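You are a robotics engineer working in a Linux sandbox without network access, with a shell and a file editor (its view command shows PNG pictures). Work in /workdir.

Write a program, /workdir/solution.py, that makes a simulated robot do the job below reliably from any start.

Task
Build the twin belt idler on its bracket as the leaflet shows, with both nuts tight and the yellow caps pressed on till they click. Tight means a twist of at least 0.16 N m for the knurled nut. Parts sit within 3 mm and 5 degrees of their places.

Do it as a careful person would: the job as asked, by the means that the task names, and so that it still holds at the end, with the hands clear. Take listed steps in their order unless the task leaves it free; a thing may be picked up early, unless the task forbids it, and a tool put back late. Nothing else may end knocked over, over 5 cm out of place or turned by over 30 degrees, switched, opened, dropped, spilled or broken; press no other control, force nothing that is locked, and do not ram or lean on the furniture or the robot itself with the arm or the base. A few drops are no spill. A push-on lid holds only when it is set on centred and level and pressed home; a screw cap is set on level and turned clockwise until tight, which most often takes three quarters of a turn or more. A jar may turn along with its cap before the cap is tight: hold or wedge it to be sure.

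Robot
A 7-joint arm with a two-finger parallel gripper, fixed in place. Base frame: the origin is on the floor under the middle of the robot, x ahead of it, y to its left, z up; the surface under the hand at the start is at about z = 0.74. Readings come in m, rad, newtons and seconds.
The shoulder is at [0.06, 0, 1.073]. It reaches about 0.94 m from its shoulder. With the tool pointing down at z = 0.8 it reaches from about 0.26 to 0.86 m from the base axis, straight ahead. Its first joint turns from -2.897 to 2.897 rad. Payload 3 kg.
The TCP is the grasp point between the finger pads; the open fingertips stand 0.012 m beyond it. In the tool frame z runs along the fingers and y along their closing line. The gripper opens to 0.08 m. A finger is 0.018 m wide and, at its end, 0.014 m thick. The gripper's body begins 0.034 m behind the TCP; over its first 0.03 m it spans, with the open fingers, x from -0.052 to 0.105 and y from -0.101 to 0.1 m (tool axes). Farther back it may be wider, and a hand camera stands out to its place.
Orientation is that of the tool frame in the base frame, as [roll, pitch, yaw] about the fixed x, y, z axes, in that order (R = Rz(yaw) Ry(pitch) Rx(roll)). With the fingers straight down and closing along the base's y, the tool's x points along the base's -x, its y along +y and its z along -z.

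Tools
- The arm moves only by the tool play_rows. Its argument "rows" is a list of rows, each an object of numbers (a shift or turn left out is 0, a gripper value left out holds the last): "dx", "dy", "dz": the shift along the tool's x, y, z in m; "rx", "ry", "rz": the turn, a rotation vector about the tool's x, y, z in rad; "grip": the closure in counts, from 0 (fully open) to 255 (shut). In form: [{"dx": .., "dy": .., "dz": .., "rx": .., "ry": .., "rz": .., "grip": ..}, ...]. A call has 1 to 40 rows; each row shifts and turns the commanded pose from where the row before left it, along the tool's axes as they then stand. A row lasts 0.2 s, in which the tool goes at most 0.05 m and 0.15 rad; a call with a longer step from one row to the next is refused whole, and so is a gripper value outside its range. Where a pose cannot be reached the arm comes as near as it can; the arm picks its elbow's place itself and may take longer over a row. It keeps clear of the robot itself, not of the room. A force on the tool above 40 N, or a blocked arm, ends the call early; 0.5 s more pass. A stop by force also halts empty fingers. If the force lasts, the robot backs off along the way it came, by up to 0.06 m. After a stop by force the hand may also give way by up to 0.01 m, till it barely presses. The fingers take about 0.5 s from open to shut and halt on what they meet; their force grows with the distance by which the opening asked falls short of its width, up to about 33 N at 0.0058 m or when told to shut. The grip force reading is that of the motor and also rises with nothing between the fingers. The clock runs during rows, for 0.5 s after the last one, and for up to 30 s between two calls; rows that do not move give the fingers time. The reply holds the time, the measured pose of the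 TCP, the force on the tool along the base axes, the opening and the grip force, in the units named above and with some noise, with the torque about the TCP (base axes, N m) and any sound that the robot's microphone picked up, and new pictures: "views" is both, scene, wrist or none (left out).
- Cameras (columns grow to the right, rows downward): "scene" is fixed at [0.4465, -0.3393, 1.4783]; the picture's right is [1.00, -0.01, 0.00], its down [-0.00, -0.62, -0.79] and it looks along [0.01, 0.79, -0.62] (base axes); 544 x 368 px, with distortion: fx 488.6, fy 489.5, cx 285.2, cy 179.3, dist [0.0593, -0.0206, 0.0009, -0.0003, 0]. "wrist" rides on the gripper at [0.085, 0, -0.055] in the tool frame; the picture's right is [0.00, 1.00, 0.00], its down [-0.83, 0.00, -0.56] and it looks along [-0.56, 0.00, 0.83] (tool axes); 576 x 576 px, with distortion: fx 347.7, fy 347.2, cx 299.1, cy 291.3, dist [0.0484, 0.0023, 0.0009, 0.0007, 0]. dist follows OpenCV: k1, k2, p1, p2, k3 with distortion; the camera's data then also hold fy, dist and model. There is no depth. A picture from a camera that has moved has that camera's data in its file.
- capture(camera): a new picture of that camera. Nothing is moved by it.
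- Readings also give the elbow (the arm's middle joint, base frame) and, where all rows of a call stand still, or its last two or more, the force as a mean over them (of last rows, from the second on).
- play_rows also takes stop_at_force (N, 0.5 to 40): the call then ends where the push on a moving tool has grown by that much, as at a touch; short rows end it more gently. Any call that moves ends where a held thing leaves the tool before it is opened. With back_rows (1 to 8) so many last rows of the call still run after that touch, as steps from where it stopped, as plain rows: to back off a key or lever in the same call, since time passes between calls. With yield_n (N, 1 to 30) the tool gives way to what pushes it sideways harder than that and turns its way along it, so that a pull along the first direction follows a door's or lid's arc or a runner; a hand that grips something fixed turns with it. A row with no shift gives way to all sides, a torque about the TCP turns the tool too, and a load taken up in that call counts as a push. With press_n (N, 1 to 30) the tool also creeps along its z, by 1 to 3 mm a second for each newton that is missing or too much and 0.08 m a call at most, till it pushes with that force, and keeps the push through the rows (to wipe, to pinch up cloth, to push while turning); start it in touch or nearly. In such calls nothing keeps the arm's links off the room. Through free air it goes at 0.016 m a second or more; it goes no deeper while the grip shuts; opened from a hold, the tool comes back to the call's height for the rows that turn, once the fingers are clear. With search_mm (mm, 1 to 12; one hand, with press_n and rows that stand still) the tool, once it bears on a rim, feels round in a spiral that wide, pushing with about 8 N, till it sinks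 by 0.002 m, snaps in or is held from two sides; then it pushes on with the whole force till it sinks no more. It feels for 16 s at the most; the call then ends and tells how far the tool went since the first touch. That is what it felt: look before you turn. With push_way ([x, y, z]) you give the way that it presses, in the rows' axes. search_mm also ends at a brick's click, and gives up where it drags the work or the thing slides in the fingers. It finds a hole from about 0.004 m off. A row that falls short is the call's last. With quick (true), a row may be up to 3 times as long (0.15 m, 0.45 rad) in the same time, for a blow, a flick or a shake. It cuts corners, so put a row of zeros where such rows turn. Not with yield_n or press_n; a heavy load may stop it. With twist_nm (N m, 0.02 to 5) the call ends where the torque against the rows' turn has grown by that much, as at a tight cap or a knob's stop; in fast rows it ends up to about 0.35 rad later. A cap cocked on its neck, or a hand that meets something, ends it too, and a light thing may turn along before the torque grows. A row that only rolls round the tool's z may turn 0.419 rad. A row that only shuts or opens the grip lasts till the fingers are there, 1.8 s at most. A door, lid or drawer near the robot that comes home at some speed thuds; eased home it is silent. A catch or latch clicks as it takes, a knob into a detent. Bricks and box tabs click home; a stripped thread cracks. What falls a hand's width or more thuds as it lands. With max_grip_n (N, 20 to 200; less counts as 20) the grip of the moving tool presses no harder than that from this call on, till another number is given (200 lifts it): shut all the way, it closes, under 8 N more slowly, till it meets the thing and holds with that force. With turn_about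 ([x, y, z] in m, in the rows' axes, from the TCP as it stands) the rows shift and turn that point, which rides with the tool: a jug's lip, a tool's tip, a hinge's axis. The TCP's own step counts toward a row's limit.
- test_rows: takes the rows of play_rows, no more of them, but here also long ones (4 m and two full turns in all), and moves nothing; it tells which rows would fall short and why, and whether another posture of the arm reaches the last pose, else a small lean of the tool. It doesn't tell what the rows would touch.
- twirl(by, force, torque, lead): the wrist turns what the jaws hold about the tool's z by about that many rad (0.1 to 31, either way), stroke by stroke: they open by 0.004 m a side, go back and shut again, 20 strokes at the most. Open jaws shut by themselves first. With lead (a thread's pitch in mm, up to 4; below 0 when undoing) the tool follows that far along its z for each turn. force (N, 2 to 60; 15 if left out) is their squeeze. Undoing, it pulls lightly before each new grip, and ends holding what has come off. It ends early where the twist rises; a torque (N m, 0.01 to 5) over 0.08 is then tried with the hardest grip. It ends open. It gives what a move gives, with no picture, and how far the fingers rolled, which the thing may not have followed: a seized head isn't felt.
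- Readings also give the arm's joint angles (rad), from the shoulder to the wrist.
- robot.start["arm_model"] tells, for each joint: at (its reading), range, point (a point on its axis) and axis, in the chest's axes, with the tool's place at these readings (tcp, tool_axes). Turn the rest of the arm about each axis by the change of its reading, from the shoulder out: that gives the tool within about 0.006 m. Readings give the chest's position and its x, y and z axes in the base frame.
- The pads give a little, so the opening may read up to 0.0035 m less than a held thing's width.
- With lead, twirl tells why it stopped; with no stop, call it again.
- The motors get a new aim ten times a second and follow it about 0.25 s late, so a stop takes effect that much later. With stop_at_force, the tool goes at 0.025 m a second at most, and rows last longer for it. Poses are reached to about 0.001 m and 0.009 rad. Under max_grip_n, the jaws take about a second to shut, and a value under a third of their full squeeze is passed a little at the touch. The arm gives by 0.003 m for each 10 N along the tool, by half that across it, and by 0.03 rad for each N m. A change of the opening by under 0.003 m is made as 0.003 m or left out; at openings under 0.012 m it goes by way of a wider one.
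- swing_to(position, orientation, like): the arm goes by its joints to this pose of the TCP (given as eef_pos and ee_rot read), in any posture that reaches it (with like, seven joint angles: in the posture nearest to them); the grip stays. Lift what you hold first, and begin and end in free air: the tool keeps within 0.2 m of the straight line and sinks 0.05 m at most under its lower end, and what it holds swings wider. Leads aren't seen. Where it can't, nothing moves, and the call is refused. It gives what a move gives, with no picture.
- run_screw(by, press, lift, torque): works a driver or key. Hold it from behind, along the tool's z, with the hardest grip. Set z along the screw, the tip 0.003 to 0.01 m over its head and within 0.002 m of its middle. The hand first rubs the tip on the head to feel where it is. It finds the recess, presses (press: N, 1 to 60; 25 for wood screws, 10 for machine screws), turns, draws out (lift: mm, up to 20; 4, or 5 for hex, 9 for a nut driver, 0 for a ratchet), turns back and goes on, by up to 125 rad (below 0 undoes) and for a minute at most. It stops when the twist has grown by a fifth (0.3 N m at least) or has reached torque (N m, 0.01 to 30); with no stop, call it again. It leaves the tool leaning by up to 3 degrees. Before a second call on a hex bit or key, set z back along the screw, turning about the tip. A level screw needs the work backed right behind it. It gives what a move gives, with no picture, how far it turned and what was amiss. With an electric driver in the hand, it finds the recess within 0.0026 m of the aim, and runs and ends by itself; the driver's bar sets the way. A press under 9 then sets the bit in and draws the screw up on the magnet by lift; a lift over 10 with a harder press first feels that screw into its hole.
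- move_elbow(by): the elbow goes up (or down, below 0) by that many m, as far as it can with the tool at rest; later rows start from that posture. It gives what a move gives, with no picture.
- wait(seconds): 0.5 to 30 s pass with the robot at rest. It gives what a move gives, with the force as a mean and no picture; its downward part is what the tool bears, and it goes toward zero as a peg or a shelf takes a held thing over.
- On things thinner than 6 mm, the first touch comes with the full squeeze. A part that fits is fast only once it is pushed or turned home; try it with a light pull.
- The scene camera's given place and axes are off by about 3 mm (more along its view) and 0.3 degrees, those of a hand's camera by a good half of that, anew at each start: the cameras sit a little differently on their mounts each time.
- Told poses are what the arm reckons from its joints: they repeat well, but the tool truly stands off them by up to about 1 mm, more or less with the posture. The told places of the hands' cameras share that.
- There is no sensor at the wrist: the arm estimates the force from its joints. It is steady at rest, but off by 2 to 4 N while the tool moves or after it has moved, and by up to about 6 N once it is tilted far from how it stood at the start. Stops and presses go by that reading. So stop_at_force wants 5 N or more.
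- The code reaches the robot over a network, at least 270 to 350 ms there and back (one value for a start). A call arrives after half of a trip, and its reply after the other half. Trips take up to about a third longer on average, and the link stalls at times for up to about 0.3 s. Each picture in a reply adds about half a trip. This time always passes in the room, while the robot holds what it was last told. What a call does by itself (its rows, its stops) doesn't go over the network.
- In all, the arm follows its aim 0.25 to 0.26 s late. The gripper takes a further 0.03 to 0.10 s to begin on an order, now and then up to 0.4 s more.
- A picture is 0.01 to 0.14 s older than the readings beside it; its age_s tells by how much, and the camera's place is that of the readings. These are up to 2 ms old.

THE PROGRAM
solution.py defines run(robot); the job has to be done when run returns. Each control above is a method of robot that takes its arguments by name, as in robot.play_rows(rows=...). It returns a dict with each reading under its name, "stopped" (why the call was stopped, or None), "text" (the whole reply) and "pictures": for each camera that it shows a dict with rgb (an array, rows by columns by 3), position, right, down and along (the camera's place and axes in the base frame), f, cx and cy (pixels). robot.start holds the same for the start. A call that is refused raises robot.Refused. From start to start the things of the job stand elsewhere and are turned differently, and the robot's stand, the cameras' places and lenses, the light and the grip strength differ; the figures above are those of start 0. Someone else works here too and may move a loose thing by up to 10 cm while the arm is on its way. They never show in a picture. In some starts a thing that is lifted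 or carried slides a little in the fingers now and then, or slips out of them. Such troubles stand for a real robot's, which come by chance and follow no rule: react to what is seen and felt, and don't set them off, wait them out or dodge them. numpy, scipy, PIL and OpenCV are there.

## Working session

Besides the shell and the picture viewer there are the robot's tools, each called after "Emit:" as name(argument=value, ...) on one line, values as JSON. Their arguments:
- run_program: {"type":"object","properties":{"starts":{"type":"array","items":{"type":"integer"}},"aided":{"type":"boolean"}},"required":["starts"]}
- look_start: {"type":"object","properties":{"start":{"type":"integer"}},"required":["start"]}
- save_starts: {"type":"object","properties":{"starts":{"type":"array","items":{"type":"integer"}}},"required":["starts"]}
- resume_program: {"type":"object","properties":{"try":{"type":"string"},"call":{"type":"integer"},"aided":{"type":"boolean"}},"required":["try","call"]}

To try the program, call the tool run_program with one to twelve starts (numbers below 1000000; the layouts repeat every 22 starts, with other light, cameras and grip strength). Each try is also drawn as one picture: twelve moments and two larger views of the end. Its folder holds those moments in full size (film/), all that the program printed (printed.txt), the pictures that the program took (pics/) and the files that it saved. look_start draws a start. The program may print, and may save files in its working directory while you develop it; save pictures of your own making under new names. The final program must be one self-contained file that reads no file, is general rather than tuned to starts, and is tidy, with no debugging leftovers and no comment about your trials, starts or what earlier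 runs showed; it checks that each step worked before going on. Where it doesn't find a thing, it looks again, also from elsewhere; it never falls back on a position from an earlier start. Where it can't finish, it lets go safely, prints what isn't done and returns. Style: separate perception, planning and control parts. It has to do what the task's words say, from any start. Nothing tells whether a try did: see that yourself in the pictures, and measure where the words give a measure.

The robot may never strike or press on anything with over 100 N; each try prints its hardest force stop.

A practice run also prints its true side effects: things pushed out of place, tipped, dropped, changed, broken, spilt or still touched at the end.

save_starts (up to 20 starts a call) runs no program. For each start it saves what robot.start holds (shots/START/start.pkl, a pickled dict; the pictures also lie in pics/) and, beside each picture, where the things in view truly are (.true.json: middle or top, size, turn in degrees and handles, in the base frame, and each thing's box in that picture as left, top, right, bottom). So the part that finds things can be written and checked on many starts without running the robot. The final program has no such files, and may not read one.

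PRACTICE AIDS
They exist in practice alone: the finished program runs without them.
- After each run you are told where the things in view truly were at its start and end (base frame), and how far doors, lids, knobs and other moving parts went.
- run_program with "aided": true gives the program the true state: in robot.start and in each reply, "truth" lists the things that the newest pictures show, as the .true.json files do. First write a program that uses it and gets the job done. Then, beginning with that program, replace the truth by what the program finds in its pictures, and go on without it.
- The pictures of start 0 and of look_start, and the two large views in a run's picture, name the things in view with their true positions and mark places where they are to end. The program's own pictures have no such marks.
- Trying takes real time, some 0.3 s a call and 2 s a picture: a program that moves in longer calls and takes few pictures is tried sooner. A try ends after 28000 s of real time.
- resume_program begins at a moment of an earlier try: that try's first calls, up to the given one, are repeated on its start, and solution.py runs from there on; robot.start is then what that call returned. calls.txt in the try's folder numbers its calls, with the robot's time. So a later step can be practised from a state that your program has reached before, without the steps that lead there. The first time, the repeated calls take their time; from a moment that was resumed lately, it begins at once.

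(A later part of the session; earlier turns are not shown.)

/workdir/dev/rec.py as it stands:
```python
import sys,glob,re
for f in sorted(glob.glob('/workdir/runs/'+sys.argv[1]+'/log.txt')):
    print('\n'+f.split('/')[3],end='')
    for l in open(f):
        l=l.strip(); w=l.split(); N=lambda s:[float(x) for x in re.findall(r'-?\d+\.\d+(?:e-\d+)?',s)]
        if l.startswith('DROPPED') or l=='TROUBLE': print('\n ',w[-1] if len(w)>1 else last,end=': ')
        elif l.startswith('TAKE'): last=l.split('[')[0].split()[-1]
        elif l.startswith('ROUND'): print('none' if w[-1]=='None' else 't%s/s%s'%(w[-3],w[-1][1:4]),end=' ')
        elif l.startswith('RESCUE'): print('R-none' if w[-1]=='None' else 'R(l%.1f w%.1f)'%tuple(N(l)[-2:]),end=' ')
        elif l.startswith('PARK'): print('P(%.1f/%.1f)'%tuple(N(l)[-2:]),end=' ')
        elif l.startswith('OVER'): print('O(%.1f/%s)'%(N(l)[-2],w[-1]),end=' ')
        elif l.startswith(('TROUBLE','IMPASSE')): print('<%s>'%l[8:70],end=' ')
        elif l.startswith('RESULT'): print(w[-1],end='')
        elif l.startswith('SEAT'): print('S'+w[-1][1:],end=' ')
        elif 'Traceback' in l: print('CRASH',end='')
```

Emit:
run_program(starts=[3,8,6,7])

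```text
start 3: the program ran to its end; ended at 2195 s after 442 calls; force stops 0; side effects: none; picture: runs/024_start3/film.png
truly, at the start (base frame, m): ball bearing middle [0.167, 0.788, 0.753], turned -43.0 degrees; ball bearing middle [0.257, 0.703, 0.753], turned -43.0 degrees; distance tube middle [0.205, 0.642, 0.755], turned -43.0 degrees; plain pulley middle [0.701, 0.414, 0.764], turned -32.0 degrees; dust shield middle [0.658, 0.344, 0.753], turned -32.0 degrees; rubber mount middle [0.256, 0.813, 0.758], turned -43.0 degrees; mount liner middle [0.852, 0.335, 0.761], turned -32.0 degrees; ball bearing middle [0.212, 0.745, 0.753], turned -43.0 degrees; ball bearing middle [0.302, 0.661, 0.753], turned -43.0 degrees; distance tube middle [0.245, 0.604, 0.755], turned -43.0 degrees; ribbed pulley middle [0.778, 0.367, 0.764], turned -32.0 degrees; dust shield middle [0.731, 0.3, 0.753], turned -32.0 degrees; rubber mount middle [0.322, 0.752, 0.758], turned -43.0 degrees; mount liner middle [0.821, 0.284, 0.761], turned -32.0 degrees; knurled nut middle [0.609, 0.288, 0.754], turned -32.0 degrees; thread cap middle [0.717, 0.221, 0.755], turned -32.0 degrees
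truly, at the end (base frame, m): spacer ring middle [0.426, 0.432, 0.745], turned -78.0 degrees; ball bearing middle [0.489, 0.373, 0.745], turned -140.0 degrees; ball bearing middle [0.378, 0.464, 0.745], turned -172.0 degrees; plain pulley middle [0.458, 0.589, 0.789], turned 5.0 degrees; dust shield middle [0.458, 0.588, 0.811], turned -8.0 degrees; rubber mount middle [0.361, 0.43, 0.753], turned 33.0 degrees; mount liner middle [0.752, 0.402, 0.761], turned -29.0 degrees; distance tube middle [0.245, 0.604, 0.755], turned -43.0 degrees; ribbed pulley middle [0.778, 0.367, 0.764], turned -32.0 degrees; dust shield middle [0.313, 0.502, 0.745], turned -98.0 degrees; rubber mount middle [0.421, 0.625, 0.76], turned -98.0 degrees; mount liner middle [0.421, 0.625, 0.766], turned -20.0 degrees; knurled nut middle [0.458, 0.588, 0.823], turned -4.0 degrees; thread cap middle [0.458, 0.588, 0.836], turned 6.0 degrees; knurled nut middle [0.473, 0.42, 0.746], turned -168.0 degrees; thread cap middle [0.637, 0.358, 0.755], turned -15.0 degrees

start 8: the program ran to its end; ended at 393 s after 103 calls; force stops 0; side effects: none; picture: runs/024_start8/film.png
truly, at the start (base frame, m): spacer ring middle [0.631, 0.476, 0.753], turned -100.0 degrees; ball bearing middle [0.711, 0.469, 0.753], turned -100.0 degrees; ball bearing middle [0.689, 0.347, 0.753], turned -100.0 degrees; distance tube middle [0.609, 0.358, 0.755], turned -100.0 degrees; plain pulley middle [0.809, -0.166, 0.764], turned -83.0 degrees; dust shield middle [0.727, -0.176, 0.753], turned -83.0 degrees; rubber mount middle [0.781, 0.408, 0.758], turned -100.0 degrees; mount liner middle [0.841, -0.334, 0.761], turned -83.0 degrees; spacer ring middle [0.62, 0.417, 0.753],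 turned -100.0 degrees; ball bearing middle [0.7, 0.408, 0.753], turned -100.0 degrees; ball bearing middle [0.678, 0.286, 0.753], turned -100.0 degrees; distance tube middle [0.599, 0.304, 0.755], turned -100.0 degrees; ribbed pulley middle [0.819, -0.256, 0.764], turned -83.0 degrees; dust shield middle [0.737, -0.26, 0.753], turned -83.0 degrees; rubber mount middle [0.765, 0.319, 0.758], turned -100.0 degrees; mount liner middle [0.781, -0.341, 0.761], turned -83.0 degrees
truly, at the end (base frame, m): spacer ring middle [0.631, 0.476, 0.753], turned -100.0 degrees; ball bearing middle [0.711, 0.469, 0.753], turned -100.0 degrees; ball bearing middle [0.689, 0.347, 0.753], turned -100.0 degrees; distance tube middle [0.609, 0.358, 0.755], turned -100.0 degrees; plain pulley middle [0.809, -0.166, 0.764], turned -83.0 degrees; dust shield middle [0.727, -0.176, 0.753], turned -83.0 degrees; rubber mount middle [0.74, 0.144, 0.76], turned -145.0 degrees; mount liner middle [0.589, 0.142, 0.753], turned -104.0 degrees; spacer ring middle [0.62, 0.417, 0.753], turned -100.0 degrees; ball bearing middle [0.7, 0.408, 0.753], turned -100.0 degrees; ball bearing middle [0.678, 0.286, 0.753], turned -100.0 degrees; distance tube middle [0.599, 0.304, 0.755], turned -100.0 degrees; ribbed pulley middle [0.819, -0.256, 0.764], turned -83.0 degrees; dust shield middle [0.737, -0.26, 0.753], turned -83.0 degrees; rubber mount middle [0.765, 0.319, 0.758], turned -100.0 degrees; mount liner middle [0.74, 0.144, 0.766], turned -68.0 degrees
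the left spacer cannot be fitted

start 6: the program ran to its end; ended at 1152 s after 318 calls; force stops 0; side effects: none; picture: runs/024_start6/film.png
truly, at the start (base frame, m): spacer ring middle [0.109, 0.694, 0.753], turned -22.0 degrees; ball bearing middle [0.132, 0.771, 0.753], turned -22.0 degrees; ball bearing middle [0.247, 0.724, 0.753], turned -22.0 degrees; distance tube middle [0.22, 0.649, 0.755], turned -22.0 degrees; plain pulley middle [0.692, 0.451, 0.764], turned -50.0 degrees; dust shield middle [0.629, 0.398, 0.753], turned -50.0 degrees; rubber mount middle [0.207, 0.827, 0.758], turned -22.0 degrees; mount liner middle [0.811, 0.328, 0.761], turned -50.0 degrees; spacer ring middle [0.165, 0.671, 0.753], turned -22.0 degrees; ball bearing middle [0.19, 0.748, 0.753], turned -22.0 degrees; ball bearing middle [0.304, 0.7, 0.753], turned -22.0 degrees; distance tube middle [0.271, 0.628, 0.755], turned -22.0 degrees; ribbed pulley middle [0.75, 0.382, 0.764], turned -50.0 degrees; dust shield middle [0.684, 0.333, 0.753], turned -50.0 degrees; rubber mount middle [0.291, 0.793, 0.758], turned -22.0 degrees; mount liner middle [0.765, 0.29, 0.761], turned -50.0 degrees
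truly, at the end (base frame, m): spacer ring middle [0.452, 0.413, 0.745], turned 174.0 degrees; plain pulley middle [0.692, 0.451, 0.764], turned -50.0 degrees; dust shield middle [0.517, 0.529, 0.811], turned -37.0 degrees; rubber mount middle [0.262, 0.773, 0.758], turned -25.0 degrees; mount liner middle [0.363, 0.482, 0.753], turned -88.0 degrees; ball bearing middle [0.308, 0.507, 0.745], turned -36.0 degrees; ball bearing middle [0.304, 0.7, 0.753], turned -22.0 degrees; distance tube middle [0.271, 0.628, 0.755], turned -22.0 degrees; ribbed pulley middle [0.518, 0.529, 0.789], turned -29.0 degrees; dust shield middle [0.402, 0.447, 0.745], turned -145.0 degrees; rubber mount middle [0.554, 0.492, 0.76], turned -22.0 degrees; mount liner middle [0.554, 0.492, 0.766], turned -11.0 degrees; knurled nut middle [0.565, 0.359, 0.754], turned -50.0 degrees; thread cap middle [0.647, 0.262, 0.755], turned -50.0 degrees; knurled nut middle [0.518, 0.529, 0.823], turned -31.0 degrees; thread cap middle [0.518, 0.529, 0.836], turned -21.0 degrees

start 7: the program ran to its end; ended at 1687 s after 417 calls; force stops 0; side effects: none; picture: runs/024_start7/film.png
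truly, at the start (base frame, m): spacer ring middle [0.104, 0.745, 0.753], turned -36.0 degrees; ball bearing middle [0.144, 0.815, 0.753], turned -36.0 degrees; ball bearing middle [0.245, 0.742, 0.753], turned -36.0 degrees; distance tube middle [0.201, 0.675, 0.755], turned -36.0 degrees; plain pulley middle [0.675, 0.389, 0.764], turned -42.0 degrees; dust shield middle [0.62, 0.328, 0.753], turned -42.0 degrees; rubber mount middle [0.23, 0.851, 0.758], turned -36.0 degrees; mount liner middle [0.81, 0.285, 0.761], turned -42.0 degrees; spacer ring middle [0.153, 0.71, 0.753], turned -36.0 degrees; ball bearing middle [0.195, 0.778, 0.753], turned -36.0 degrees; ball bearing middle [0.295, 0.706, 0.753], turned -36.0 degrees; distance tube middle [0.246, 0.643, 0.755], turned -36.0 degrees; ribbed pulley middle [0.742, 0.329, 0.764], turned -42.0 degrees; dust shield middle [0.684, 0.271, 0.753], turned -42.0 degrees; rubber mount middle [0.303, 0.798, 0.758], turned -36.0 degrees; mount liner middle [0.77, 0.24, 0.761], turned -42.0 degrees
truly, at the end (base frame, m): ball bearing middle [0.43, 0.432, 0.745], turned -138.0 degrees; plain pulley middle [0.458, 0.589, 0.789], turned -18.0 degrees; dust shield middle [0.62, 0.328, 0.753], turned -42.0 degrees; rubber mount middle [0.339, 0.496, 0.75], turned 35.0 degrees; mount liner middle [0.621, 0.378, 0.757], turned -60.0 degrees; spacer ring middle [0.152, 0.71, 0.753], turned -36.0 degrees; ball bearing middle [0.295, 0.706, 0.753], turned -36.0 degrees; distance tube middle [0.245, 0.641, 0.755], turned -36.0 degrees; ribbed pulley middle [0.742, 0.329, 0.764], turned -42.0 degrees; dust shield middle [0.458, 0.589, 0.811], turned 2.0 degrees; rubber mount middle [0.421, 0.626, 0.76], turned -79.0 degrees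; mount liner middle [0.77, 0.24, 0.761], turned -42.0 degrees; knurled nut middle [0.458, 0.589, 0.823], turned -15.0 degrees; thread cap middle [0.315, 0.504, 0.747], turned 64.0 degrees; knurled nut middle [0.486, 0.37, 0.746], turned -126.0 degrees; thread cap middle [0.392, 0.452, 0.747], turned -102.0 degrees
the left liner cannot be fitted
the cap does not stay upright
```

```bash
cd /workdir && cut -c1-16,22-60 /tmp/stray.txt | paste - <(grep -o "tilt [0-9]*$\|no truth" /tmp/stray.txt); python3 dev/rec.py '024_*'
```

```text
2 rubber mount   score 0.80 n3 tilt 177 err 0.9 true [0	tilt 180
2 spacer        score 0.72 n3 tilt  91 err 0.5 true [0.	tilt 90
2 bearing       score 0.68 n3 tilt  24 err 0.4 true [0.	tilt 25
2 plain pulley   score 0.64 n3 tilt  89 err 0.8 true [0	tilt 90
2 shield         score 0.38 n3 tilt 177 err 76.3 true [	tilt 5
2 nut            score 0.75 n3 tilt  24 err -1.0 no tru	no truth
3 rubber mount   score 0.73 n3 tilt   0 err 2.3 true [0	tilt 0
3 liner          score 0.56 n3 tilt  73 err 2.2 true [0	tilt 73
3 bearing       score 0.73 n3 tilt   0 err 1.6 true [0.	tilt 0
3 tube           score 0.60 n3 tilt  88 err 1.4 true [0	tilt 90
3 shield         score 0.78 n3 tilt 177 err 2.0 true [0	tilt 180
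5 liner          score 0.60 n3 tilt  76 err 0.7 true [0	tilt 73
5 cap            score 0.94 n3 tilt 179 err -1.0 no tru	no truth
6 bearing       score 0.70 n3 tilt  29 err 0.4 true [0.	tilt 29
7 liner          score 0.60 n3 tilt  68 err 2.1 true [0	tilt 73
7 spacer        score 0.52 n3 tilt  88 err 1.4 true [0.	tilt 90
7 ribbed pulley  score 0.74 n3 tilt  10 err 0.7 true [0	tilt 11
7 nut           score 0.80 n3 tilt  27 err -1.0 no trut	no truth
	

024_start3
  mount: t0.00/s.83 <the arm did not get there (stopped in row 13: the held thing l> O(-1.2/0.19) t0.00/s.50 t0.00/s.47 t1.01/s.38 t0.00/s.28 t1.29/s.27 t2.30/s.24 t1.37/s.17 t2.11/s.35 t1.05/s.33 t0.00/s.32 t1.14/s.25 t2.21/s.32 t2.11/s.23 t2.34/s.37 t0.65/s.38 t2.31/s.13 t1.42/s.14 t2.15/s.29 t1.54/s.31 t1.44/s.15 t0.00/s.32 t2.22/s.21 t0.00/s.25 t1.25/s.12 R(l0.1 w3.7) P(0.1/0.1) t0.00/s.83 S.91 
  liner: t0.04/s.65 t0.00/s.74 S.98 
  spacer: t0.47/s.77 t0.46/s.76 R(l0.1 w3.1) P(-0.4/-0.4) t0.00/s.89 S.85 
  bearing: t0.47/s.69 t0.47/s.76 R(l0.2 w6.7) P(0.7/0.7) t0.00/s.87 S.84 
  tube: t0.00/s.63 t0.00/s.68 S.61 
  pulley: O(13.3/0.00) t0.00/s.81 t0.87/s.39 t0.00/s.73 t0.00/s.72 R(l0.1 w2.9) P(0.1/0.1) t0.00/s.71 S.77 
  bearing: O(-2.1/0.09) t0.00/s.67 R(l0.1 w4.3) P(0.1/0.1) t0.00/s.88 S.27 O(6.1/0.81) O(-0.3/0.82) 
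  shield: O(-2.3/0.23) t0.00/s.81 t0.00/s.81 R(l0.3 w6.7) P(0.3/0.3) t0.00/s.78 S.69 
  nut: t0.00/s.91 t0.00/s.91 <the arm did not get there (stopped in row 4: the held thing le> t0.00/s.85 t0.00/s.91 S.64 
  cap: t0.00/s.86 t0.00/s.83 S.84 
024_start6
  mount: t0.00/s.82 t0.00/s.81 S.94 
  liner: O(-2.8/0.00) t3.04/s.60 t3.04/s.58 R(l0.9 w6.6) P(-0.5/-2.1) t1.38/s.69 R(l-0.4 w6.2) P(0.9/1.0) t0.00/s.89 S.98 
  spacer: t1.54/s.68 t1.50/s.60 R(l-0.5 w1.3) P(0.9/1.0) t0.00/s.95 S.83 
  bearing: t0.00/s.84 S.82 
  tube: t0.00/s.80 t0.00/s.79 S.68 
  pulley: t0.00/s.78 t0.00/s.79 S.75 
  bearing: O(-2.1/0.11) t0.00/s.86 t0.00/s.88 R(l-0.1 w2.7) P(-0.1/-0.1) t0.00/s.92 S.94 
  shield: O(-2.5/0.22) t0.27/s.89 t0.27/s.86 R(l-0.4 w4.8) P(-0.1/-0.1) t0.00/s.87 S.74 
  nut: t0.00/s.82 S.68 
  cap: t0.00/s.88 t0.00/s.88 S.79 
024_start7
  mount: O(9.0/0.08) t3.12/s.81 R(l-0.5 w4.8) P(0.9/2.7) t1.13/s.67 R(l-0.4 w5.6) P(0.8/0.8) t0.00/s.81 <the rubber mount is no longer where it was> t0.00/s.78 t0.00/s.80 S.93 
  liner: t1.30/s.56 t1.29/s.58 R(l-0.5 w6.0) <the liner is no longer where it was> t1.30/s.56 R(l-0.5 w6.0) <the liner is no longer where it was> t1.41/s.45 t1.30/s.60 t1.29/s.59 R(l-0.5 w6.0) <the liner is no longer where it was> t1.29/s.59 R(l-0.5 w5.9) <the liner is no longer where it was> t1.31/s.57 R(l-0.4 w6.0) <the liner is no longer where it was> <the left liner cannot be fitted> 
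  spacer: t0.00/s.80 S.84 
  bearing: t0.42/s.72 t0.41/s.74 R(l0.1 w4.3) P(-0.4/-0.4) t0.00/s.89 S.82 
  tube: t0.00/s.63 t0.00/s.64 S.64 
  pulley: t0.00/s.69 S.74 
  bearing: t0.00/s.79 S.85 
  shield: t0.07/s.73 t0.06/s.80 S.74 
  nut: O(-1.9/0.03) t0.00/s.84 t0.00/s.86 R(l0.1 w4.9) P(0.1/0.1) t0.00/s.86 S.65 
  cap: O(-1.2/0.00) t3.13/s.95 t3.13/s.95 R(l-0.5 w3.1) P(0.9/2.7) t0.00/s.82 <the arm did not get there (stopped in row 11: the held thing l> t3.13/s.95 t3.13/s.94 R(l-0.5 w3.0) P(0.9/2.6) t0.08/s.58 R(l-0.1 w1.9) P(-0.0/-0.0) t0.00/s.61 R(l0.1 w2.2) P(0.1/0.1) t0.00/s.60 R(l0.1 w2.1) P(0.1/0.1) t0.08/s.64 R(l-0.1 w2.1) P(-0.0/-0.0) t1.47/s.70 R(l-0.5 w5.1) P(0.9/1.0) t0.00/s.81 <the cap does not stay upright> 
024_start8
  mount: t0.00/s.80 S.92 
  liner: t1.17/s.66 t1.22/s.65 R(l0.8 w6.1) P(0.9/2.0) t1.31/s.65 R(l-0.4 w5.6) P(0.9/0.9) t0.00/s.85 S.98 <the arm did not get there (out of reach)> t0.00/s.87 <the arm did not get there (out of reach)> t0.00/s.87 <the arm did not get there (out of reach)> t0.00/s.87 <the arm did not get there (out of reach)> t0.00/s.89 <the arm did not get there (out of reach)> t0.00/s.86 <the arm did not get there (out of reach)> <the left spacer cannot be fitted> 
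```

```bash
cd /workdir && wc -l src/* && cat src/40_arm.py
```

```text
  262 src/00_model.py
  242 src/10_view.py
  322 src/20_parts.py
  281 src/30_plan.py
  131 src/40_arm.py
  382 src/50_job.py
 1620 total


# =============================================================================
# Control
# =============================================================================

ROW_SECONDS, MOST_ROWS, ROW_TURN, ROW_ROLL = 0.2, 40, 0.14, 0.41
STILL = {"dx": 0.0}
YIELD = 0.3 * MM    # how far the arm gives for each newton along the fingers
GIVE = 0.5 * MM     # how far the hand lags its aim for each newton that it presses with


def row(shift, rotation=(0.0, 0.0, 0.0)):
    return dict(zip(("dx", "dy", "dz", "rx", "ry", "rz"), map(float, (*shift, *rotation))))


def grip_row(opening):
    return {"grip": int(np.clip(round(255 * (1 - opening / FULL_OPENING)), 0, 255))}


class Arm:
    """Moves the hand through poses. Rows count from the robot's last aim, so that aim is tracked here."""

    def __init__(self, robot):
        self.robot, self.reading, self.sounds = robot, robot.start, set()
        self.aim_tcp, self.aim_axes = self.tcp, self.axes
        wound = bearing(self.tcp) + np.pi - self.reading["joint angles"][6]
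        self.pose = Pose(self.tcp, wound + wrap(np.arctan2(self.axes[1, 0], self.axes[0, 0]) - wound))

    @property
    def tcp(self):
        return np.array(self.reading["eef_pos"], float)

    @property
    def axes(self):
        return Rotation.from_euler("xyz", self.reading["ee_rot"]).as_matrix()

    @property
    def opening(self):
        return self.reading["gripper_width"]

    @property
    def lost_load(self):
        return "left the tool" in (self.reading["stopped"] or "")

    @property
    def grips(self):
        return self.opening > 4 * MM and self.reading["grip_force"] > 1.5

    @property
    def heard_click(self):
        return any(word in sound for sound in self.sounds for word in ("click", "snap"))

    def play(self, rows, in_touch=False, **options):
        """Play rows and follow the aim along. Tells whether they ran to their end."""
        self.reading = self.robot.play_rows(rows=rows, **options)
        self.sounds.add(str(self.reading.get("heard")))
        for step in rows:
            self.aim_tcp = self.aim_tcp + self.aim_axes @ [step.get(key, 0.0) for key in ("dx", "dy", "dz")]
            self.aim_axes = self.aim_axes @ turn([step.get(key, 0.0) for key in ("rx", "ry", "rz")])
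        miss, twist = self.tcp - self.aim_tcp, Rotation.from_matrix(self.aim_axes.T @ self.axes).as_rotvec()
        arrived = not self.reading["stopped"] and np.linalg.norm(miss) < 6 * MM and np.linalg.norm(twist) < 0.05
        if arrived and in_touch:
            return True
        self.aim_tcp = self.aim_tcp + (0.5 if arrived else 1.0) * miss
        self.aim_axes = self.aim_axes @ turn((0.3 if np.linalg.norm(twist) < 0.03 else 1.0) * twist)
        if not arrived:
            side = self.axes[:, 0]
            heading = self.pose.heading + wrap(np.arctan2(side[1], side[0]) - self.pose.heading)
            self.pose = Pose(self.tcp, heading, np.arcsin(side[2]))
        return arrived

    def move(self, *poses, speed=0.2, opening=None, **options):
        """Go through the poses in turn and come to rest. Tells whether the hand got there."""
        steps = steps_through([self.pose, *poses], speed * ROW_SECONDS, ROW_TURN - 0.02)
        while steps:
            batch, steps = steps[:MOST_ROWS - 2], steps[MOST_ROWS - 2:]
            rows, tcp, axes = [], self.aim_tcp, self.aim_axes
            for pose in batch:
                rows.append(row((pose.tcp - tcp) @ axes, Rotation.from_matrix(axes.T @ pose.axes).as_rotvec()))
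                tcp, axes = pose.tcp, pose.axes
            if opening is not None:
                rows[0].update(grip_row(opening))
            self.pose = batch[-1]
            if not self.play(rows + [STILL] * 2, **(dict(options, views="none") if steps else options)):
                return False
        return True

    def grip(self, opening, **options):
        self.play([grip_row(opening), STILL], **options)

    def feel_round(self, radius, force=8.0):
        """Push down lightly while going round in a spiral, so that a part that has caught finds its way on."""
        middle = self.pose.shifted(-force * YIELD * UP)
        count = 8 * round(1 + radius / (0.7 * MM))
        spiral = [middle.shifted(radius * (i + 1) / count * level(i * np.pi / 4)) for i in range(count)]
        self.move(middle, *spiral, middle, in_touch=True)
        self.pose = replace(self.pose, tcp=self.tcp)

    def lower(self, z, spirals=(1.2 * MM, 3 * MM)):
        """Go straight down to this height. Tells whether the hand got there.

        Wherever it catches, it feels round in these spirals one by one; 0 stands for a plain new try.
        """
        caught, untried = np.inf, []
        for _ in range(10):
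            self.move(self.pose.at_height(z), speed=0.025, stop_at_force=8)
            dbg('lower', '%.1f' % ((self.tcp[2] - z) * 1e3), untried)
            if self.lost_load or self.tcp[2] < z + 1.5 * MM:
                return not self.lost_load
            if self.tcp[2] < caught - 2 * MM:
                caught, untried = self.tcp[2], list(spirals)
            if not untried:
                break
            if radius := untried.pop(0):
                self.feel_round(radius)
            if self.lost_load:
                break
        return False

    def roll(self, angle, sink=0.0, step=ROW_ROLL):
        """Rows that roll the upright hand clockwise by this angle, as seen from above, while it sinks."""
        count = max(1, int(np.ceil(abs(angle) / step)))
        self.pose = Pose(self.pose.tcp - sink * UP, self.pose.heading - angle)
        return [row((0, 0, sink / count), (0, 0, angle / count))] * count

    def press(self, force):
        """Press along the fingers for two seconds."""
        self.play([STILL] * 10, press_n=force)
        self.pose = replace(self.pose, tcp=self.tcp)
        self.aim_tcp = self.tcp + GIVE * force * self.axes[:, 2]
```

```bash
cd /workdir && cat src/50_job.py
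```

```text
# =============================================================================
# The job
# =============================================================================

# (x, y, z) in the bracket's frame, swing and lean of the poses that calibrate the hand's camera.
CALIBRATION_POSES = [((-0.03, -0.02, 0.12), 0.8, 0), ((0, 0, 0.125), 0, 0.35),
                     ((-0.03, 0.02, 0.12), -0.8, 0), ((-0.09, 0, 0.11), 0, -0.25)]
# (distance from the shoulder, angle from the bracket) of the places where parts are looked for, round by round.
SURVEY = [[(0.68, -0.32), (0.74, -0.55), (0.68, 0.32), (0.74, 0.55)],
          [(0.8, 0.4), (0.6, 0.45), (0.6, -0.45), (0.8, -0.4)],
          [(0.72, -0.8), (0.55, -0.7), (0.52, -0.1), (0.52, 0.15), (0.55, 0.7), (0.72, 0.8)]]
SEARCH = list(product((0.52, 0.66, 0.8), np.linspace(-0.75, 0.75, 7)))
SEEN, PLAINLY_SEEN = 0.35, 0.55     # likenesses from which a part counts as being there
SEAT_TOLERANCE = 2.2 * MM
RUBBER_GRIP = 26.5 * MM             # the opening that holds a rubber mount and leaves it round
SQUEEZE = {NUT: {"max_grip_n": 33}, CAP: {"max_grip_n": 24}}
ATTEMPTS = 6


class Job:
    def __init__(self, robot):
        self.robot, self.arm = robot, Arm(robot)
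        self.mount, self.bench = np.zeros(6), None
        self.hold = None        # how the part in the fingers is taken to sit
        self.last_seen = None   # how a picture last showed it to sit

    def travel(self, goal, opening=None, **options):
        """Go to a pose over the top of everything. The fingers change their opening once they are up."""
        arm, way = self.arm, [goal]
        if self.bench:
            way = self.bench.route(arm.pose, goal, opening or arm.opening, self.hold)
            if opening is not None and way[0].tcp[2] > arm.tcp[2] + 5 * MM:
                arm.move(way.pop(0))
        if not arm.move(*way, opening=opening, **options):
            raise Trouble(f"the arm did not get there ({arm.reading['stopped'] or 'out of reach'})")

    # ----- looking ---------------------------------------------------------

    def view(self):
        """The hand camera's picture from the last move."""
        view = View(self.arm.reading["pictures"]["wrist"], self.mount)
        view.hide_fingers(self.arm.tcp, self.arm.axes, self.arm.opening)
        return view

    def look_from(self, pose, opening=FULL_OPENING):
        self.travel(pose, opening, views="wrist")
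        return self.view()

    def find_bracket(self):
        """Look where the fixed camera shows something red, then all along the table."""
        hints = [bracket.origin for bracket, _ in spot_brackets(View(self.robot.start["pictures"]["scene"]))[:3]]
        hints += [0.7 * level(angle) + ROUGH_TABLE_Z * UP for angle in np.arange(1.5, -1.6, -0.5)]
        for point in hints:
            for _ in range(2):
                view = self.look_from(lookout(point, 0.2))
                spots = spot_brackets(view)
                if not spots:
                    break
                bracket, match = fit_bracket(view, spots[0][0], 4 * MM, (12, 8, 4, 2.5))
                if spots[0][1] and match > 0.7:
                    return bracket, view
                point = spots[0][0].origin
        raise Impasse("the bracket is nowhere to be seen")

    def get_ready(self):
        """Find the bracket, calibrate the hand's camera on it, and find the leaflet, the cards and the parts."""
        bracket, first = self.find_bracket()
        facing = bearing(bracket.origin) + wrap(2 * (bracket.yaw - bearing(bracket.origin))) / 2
        sightings = [(first, bracket)]
        for place, swing, lean in CALIBRATION_POSES:
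            view = self.look_from(Pose(Bracket(bracket.origin, facing).point(*place), facing + np.pi + swing, lean))
            sightings.append((view, fit_bracket(view, bracket, 4 * MM, (12, 8, 4, 2.5))[0]))
        self.mount, bracket, misfit = calibrate(sightings)
        if misfit > 0.5:
            raise Impasse("the pictures of the bracket do not agree")
        self.bench = Bench(bracket, find_leaflet([view for view, _ in sightings], bracket))
        dbg('calib', self.mount * 1e3, bracket, misfit, self.bench.leaflet)
        cards = find_cards([first, *self.survey([first])], bracket)
        self.bench.cards = cards[self.bench.may_stand(cards)]

    def survey(self, earlier=()):
        """Look over the table, ever more widely, until all the parts still needed have been seen twice."""
        bench, views = self.bench, []
        for places in SURVEY:
            views += [self.look_from(lookout(bench.place(*place) + CARD_HEIGHT * UP, 0.25)) for place in places]
            bench.leaflet = find_leaflet([*earlier, *views[:4]], bench.bracket) or bench.leaflet
            bench.loose = [part for part in find_parts(views, bench.floors, bench.may_stand) if part.looks > 1]
            dbg('survey', bench.leaflet, [(p.kind.name, p.foot.round(3).tolist(), round(float(p.score), 2)) for p in bench.loose])
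            if not any(bench.lacks(kind) for kind in KINDS):
                break
        return views

    def look_round(self, kind, point):
        """The best match for a stray part near this point, as seen from three sides."""
        bench, point = self.bench, np.r_[point[:2], self.bench.bracket.table_z]
        views = [self.look_from(lookout(point, *where)) for where in ((0.2, -0.06), (0.16, 0.0), (0.2, 0.06))]
        known = bench.loose + [bench.seated(step) for step in bench.done]
        for view in views:
            view.explain(placed_outline(part, view.eye) for part in known)
            if bench.leaflet:
                view.hide(bench.leaflet.surface + 40 * MM * UP)
        part = find_stray(views, kind, point, bench.may_lie)
        dbg('ROUND', kind.name, point, part and (part.middle, 'tilt %.2f score %.2f' % (part.tilt, part.score)))
        tag(kind='stray', name=kind.name, foot=part.foot, axes=part.axes) if part else None
        return part

    def search(self, kind, point):
        """Find a part again: first round the point, then ever farther off. A distant match gets a closer look."""
        places = sorted((self.bench.place(*place) for place in SEARCH), key=lambda place: np.linalg.norm(place - point))
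        best, enough = Part(kind, point, 0.0), SEEN + 0.1 if kind.colour == "yellow" else PLAINLY_SEEN
        for place in [point, *places]:
            part = self.look_round(kind, place)
            if part and part.score > SEEN and np.linalg.norm((part.middle - place)[:2]) > 50 * MM:
                part = self.look_round(kind, part.middle)
            best = likeliest([best, part or best])[0]
            if best.score > enough:
                break
        if best.score < SEEN:
            raise Impasse(f"a {kind.name} is nowhere to be seen")
        return best

    def refit_bracket(self):
        """The bracket as the arm has it in this posture."""
        view = self.view()
        held = [self.hold.part(self.arm.tcp, self.arm.axes).surface] if self.hold else []
        for surface in self.bench.built() + held:
            view.hide(surface)
        bracket, match = fit_bracket(view, self.bench.bracket, 0.5 * MM, (5, 3, 2))
        dbg('refit', (bracket.origin - self.bench.bracket.origin) * 1e3, '%.4f %.2f' % (bracket.yaw - self.bench.bracket.yaw, match))
        return bracket if match > 0.6 else self.bench.bracket

    def find_over_seat(self, step):
        """The step's part at any height on its stud or in its hole, as seen from two sides; None if it is not there."""
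        bench, seated, views = self.bench, self.bench.seated(step), []
        for aside in (-0.04, 0.04):
            views.append(self.look_from(lookout(seated.foot, 0.125, aside)))
            views[-1].eye += seated.foot - bench.seated(step, self.refit_bracket()).foot
        heights = np.arange(-2 * MM, step.entry - step.seat + 2 * MM, 0.3 * MM)
        part = fit_part(views, best_shifted(views, seated, np.outer(heights, UP)), ON_ITS_STUD, (2, 2))
        dbg('OVER', step, (part.foot - seated.foot) * 1e3, '%.2f' % part.score)
        tag(kind='over', name=step.kind.name, foot=part.foot, axes=part.axes, among=part.among)
        return part if part.score > SEEN else None

    # ----- taking and putting down -----------------------------------------

    def see_hold(self, expected, ways, freedoms):
        """How the picture has the part in the fingers, and how many pixels that is from what was expected."""
        arm, view, kind = self.arm, self.view(), expected.kind
        guess = expected.part(arm.tcp, arm.axes)
        if kind is MOUNT:
            guess = replace(guess, squash=0.7 * (1 - arm.opening / kind.width))
        part = fit_part([view], best_shifted([view], guess, shifts_along(ways, 5 * MM)), freedoms, (3, 2))
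        hold = Hold.measured(part, arm.tcp, arm.axes)
        dbg('hold', kind.name, 'd', (hold.foot - expected.foot) * 1e3, 'tilt %.3f score %.2f px %.1f' % (hold.lean - expected.lean, part.score, pixels_apart(view, guess, part)))
        tag(kind='hold', name=kind.name, foot=part.foot, axes=part.axes, squash=part.squash)
        if not (arm.grips and -7.5 * MM < arm.opening - kind.width < 1.5 * MM and part.score > 0.2):
            raise Trouble(f"the {kind.name} is not in the fingers as it should be")
        return hold, pixels_apart(view, guess, part)

    def check_hold(self):
        """Follow the part if it has slid in the fingers since the last look."""
        before, hold, axes = self.last_seen, self.hold, self.arm.axes
        seen, apart = self.see_hold(before, axes.T[::2], leeway((1, 0.3, 1), (0, 0.03), axes))
        if apart > 2.5:
            self.hold = Hold(hold.kind, hold.foot + seen.foot - before.foot, hold.lean + seen.lean - before.lean)
            self.last_seen = seen
            dbg('SLID')

    def pick(self, part, pose):
        """Look at the part from just above the pose, then go down and grip it."""
        arm, kind = self.arm, part.kind
        if pose is None:
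            raise Trouble(f"the hand cannot get at the {kind.name}")
        view = self.look_from(pose.shifted(HOVER * UP), kind.width + JAW_ROOM)
        seen = fit_part([view], best_shifted([view], part, shifts_along(LEVEL_WAYS, 4 * MM)), ON_ITS_FLOOR, (2, 2))
        dbg('hover', (seen.foot - part.foot) * 1e3, '%.2f' % seen.score)
        tag(kind='hover', name=kind.name, foot=seen.foot, axes=seen.axes)
        if seen.score < SEEN:
            raise Trouble(f"the {kind.name} is no longer where it was")
        pose = pose.shifted(seen.foot - part.foot)
        if not (arm.move(pose.shifted(30 * MM * UP), speed=0.05) and arm.lower(pose.tcp[2], spirals=(0.0,))):
            raise Trouble(f"the fingers met something on their way to the {kind.name}")
        hold = Hold.measured(seen, arm.tcp, arm.axes)
        self.hold = replace(hold, foot=hold.foot * [1, 0, 1])
        arm.grip(RUBBER_GRIP if kind is MOUNT else 0.0, views="wrist", **SQUEEZE.get(kind, {}))
        if not arm.grips:
            raise Trouble(f"the fingers missed the {kind.name}")

    def take(self, step):
        """Take the farthest of the parts that suit the step."""
        bench = self.bench
        choice = [part for part in bench.loose if part.kind is step.kind]
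        if not choice:
            raise Trouble(f"no {step.kind.name} has been seen")
        part = max(choice, key=lambda part: distance(part.foot))
        bench.loose.remove(part)
        pose = bench.grasp(part, step)
        dbg('TAKE', step, part.foot, 'lean', pose and pose.lean, 'wind %.2f' % (pose.heading - bearing(part.foot) if pose else 0))
        self.pick(part, pose)
        self.last_seen, apart = self.see_hold(self.hold, LEVEL_WAYS, ON_ITS_FLOOR)
        if apart > 5:
            self.hold = self.last_seen

    def let_go(self):
        self.arm.grip(max(self.hold.kind.width + JAW_ROOM, self.arm.opening + JAW_ROOM / 2))
        self.hold = None

    def put_down(self):
        """Empty the hand. What it still holds is set down on the table."""
        if self.hold and self.arm.grips:
            pose = self.bench.parking(self.hold)
            dbg('PARK', pose, self.hold.lean)
            self.travel(pose.shifted(15 * MM * UP))
            self.arm.lower(pose.tcp[2], spirals=(0.0,))
        if self.hold:
            self.let_go()

    def retrieve(self, step, stray):
        """Have a stray part stand upright where the hand can take it."""
        bench = self.bench
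        for _ in range(ATTEMPTS):
            part = bench.standing(stray)
            if part and bench.grasp(part, step):
                bench.loose.append(part)
                return
            pose = bench.rescue(stray)
            dbg('RESCUE', pose, pose and pose.heading - bearing(pose.tcp))
            self.pick(stray, pose)
            self.put_down()
            stray = self.search(step.kind, self.arm.tcp)
        raise Impasse(f"the {step.kind.name} does not stay upright")

    # ----- fitting ---------------------------------------------------------

    def set_on(self, step):
        """Take the held part onto its stud or into its hole, as far as the hand can go along, and let go."""
        arm, bench = self.arm, self.bench
        heading = bench.place_heading(step, self.hold)[1]
        self.travel(self.hold.pose(bench.bracket.point(0, step.y, step.entry + 12 * MM), heading), views="wrist")
        for _ in range(2):
            self.check_hold()
            bracket, hold = self.refit_bracket(), self.hold
            release = bench.release_height(step, hold, heading)
            above, below = (hold.pose(bracket.point(0, step.y, z), heading) for z in (step.entry + 5 * MM, release))
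            arrived = arm.move(above, speed=0.025) and arm.lower(below.tcp[2])
            dbg('INSERT', step, _, 'wind %.2f release %.1f reached %.1f' % (heading - bearing(below.tcp), release * 1e3, (hold.part(arm.tcp, arm.axes).foot[2] - bracket.origin[2]) * 1e3), (arm.tcp - below.tcp) * 1e3)
            if arm.lost_load:
                self.let_go()
                raise Trouble(f"the {step.kind.name} slipped out of the fingers")
            if arrived:
                self.let_go()
                return bracket
            if not arm.move(above.shifted(7 * MM * UP), speed=0.05, views="wrist"):
                break
        raise Trouble(f"the {step.kind.name} does not go on")

    def tighten(self, step, bracket):
        """Turn the nut down stroke by stroke, until it has stood the twist twice running."""
        arm, wide = self.arm, NUT.width + 10 * MM

        def pose(turn_left, heading):
            return Hold.planned(NUT, 0.0).pose(bracket.point(0, step.y, step.seat + turn_left * THREAD_LEAD), heading)

        def wind_back(turn_left, angle):
            start = (least + most + angle) / 2
            arm.play(arm.roll(arm.pose.heading - start) + [STILL])
            if not arm.move(pose(turn_left, start)):
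                raise Trouble("the fingers do not get round the nut")

        least, most = self.bench.stroke(pose(THREAD_ANGLE / 2, 0.0).tcp, wide)
        self.travel(pose(THREAD_ANGLE, np.clip(arm.pose.heading, least, most)), wide)
        strokes = int(np.ceil((THREAD_ANGLE + 1.5) / (most - least)))
        angle, stood = (THREAD_ANGLE + 1.5) / strokes, 0
        for turn_left in np.arange(strokes, 0, -1) * angle:
            wind_back(turn_left, angle)
            arm.play([grip_row(0.0), *arm.roll(angle, angle * THREAD_LEAD), STILL, STILL, grip_row(wide)])
            if arm.opening < wide - 2 * MM:
                arm.grip(wide)
        for _ in range(12):
            wind_back(0.0, 1.5)
            arm.play([grip_row(0.0), STILL, STILL], in_touch=True)
            arm.play(arm.roll(1.2, step=0.06), in_touch=True, twist_nm=TIGHT + 0.03)
            stood = stood + 1 if "torque" in (arm.reading["stopped"] or "") else 0
            dbg('TWIST', stood)
            arm.play([*arm.roll(0.3), STILL, STILL], in_touch=True)
            arm.grip(wide)
            if stood == 2:
                return
        raise Trouble("the nut does not come tight")

    def push_down(self, step, bracket):
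        """Bear lightly on the part's top with the fingertips, either side of its bore."""
        kind, pose = step.kind, self.bench.pushing(step, bracket)
        above = pose.at_height(bracket.origin[2] + step.entry + kind.height + finger_depth(pose.lean) + 3 * MM)
        self.travel(above, 2 * kind.bore + 4 * MM if kind.bore else 0.0)
        self.arm.lower(pose.tcp[2] - MM)

    def press_cap(self, step, bracket):
        """Press on the cap, ever harder, until it clicks."""
        self.push_down(step, bracket)
        for force in (16, 22, 28):
            self.arm.press(force)
            dbg('CAP', force, self.arm.sounds, '%.1f' % ((self.arm.tcp[2] - bracket.origin[2]) * 1e3 - 27))
            if self.arm.heard_click:
                return
        raise Trouble("the cap does not click")

    def check_seat(self, step, bracket):
        """Rise and look whether the part sits where it should. One that has stuck on its way is pushed home."""
        arm, bench = self.arm, self.bench
        arm.move(bench.raised(arm.pose.shifted(30 * MM * UP)), speed=0.1, views="wrist")
        seated = bench.seated(step, bracket)
        part = fit_part([self.view()], seated, ON_ITS_STUD, (3, 2))
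        dbg('SEAT', step, (part.foot - seated.foot) * 1e3, '%.2f' % part.score)
        tag(kind='seat', name=step.kind.name, foot=part.foot, axes=part.axes, among=part.among)
        if part.score > PLAINLY_SEEN and np.linalg.norm(part.foot - seated.foot) < SEAT_TOLERANCE:
            return
        for _ in range(3):
            part = self.find_over_seat(step)
            if part is None:
                break
            if np.linalg.norm(part.foot - bench.seated(step).foot) < SEAT_TOLERANCE:
                return
            self.push_down(step, bracket)
        raise Trouble(f"the {step.kind.name} is not on its seat")

    def recover(self, step):
        """Sort things out after a trouble. Tells whether the step's part is where set_on would have left it."""
        arm, bench, seat = self.arm, self.bench, self.bench.seated(step).foot
        self.put_down()
        if not bench.lacks(step.kind):
            return False
        lost_at = arm.pose
        part = self.find_over_seat(step) if np.linalg.norm((lost_at.tcp - seat)[:2]) < 0.1 else None
        if part and (step.kind in UNFASTENED or np.linalg.norm(part.foot - seat) < SEAT_TOLERANCE):
            return True
        self.retrieve(step, part or self.search(step.kind, lost_at.tcp))
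        return False

    def fit(self, step):
        """Do one step of the leaflet, with a new go after each trouble."""
        self.arm.sounds.clear()
        for attempt in range(ATTEMPTS):
            try:
                bracket = self.bench.bracket
                if attempt == 0 or not self.recover(step):
                    self.take(step)
                    bracket = self.set_on(step)
                if step.kind is NUT:
                    self.tighten(step, bracket)
                if step.kind is CAP:
                    self.press_cap(step, bracket)
                self.check_seat(step, bracket)
                self.bench.done.append(step)
                return
            except Trouble as trouble:
                dbg('TROUBLE', trouble)
                print(f"{step}: {trouble}")
        raise Impasse(f"the {step} cannot be fitted")

    def withdraw(self):
        """Put down what is still held and take the hand clear of everything."""
        try:
            self.put_down()
        except Trouble:
            self.let_go()
        self.arm.move(self.arm.pose.at_height(max(self.arm.tcp[2], ROUGH_TABLE_Z + 0.2)))


def run(robot):
    job = Job(robot)
    try:
        job.get_ready()
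        for step in STEPS:
            job.fit(step)
        print("The idler is built: both nuts are tight and both caps have clicked.")
    except (Trouble, Impasse, robot.Refused) as reason:
        left = [str(step) for step in STEPS if not job.bench or step not in job.bench.done]
        print(f"Stopped: {reason}. Not fitted: {', '.join(left)}.")
    job.withdraw()
```

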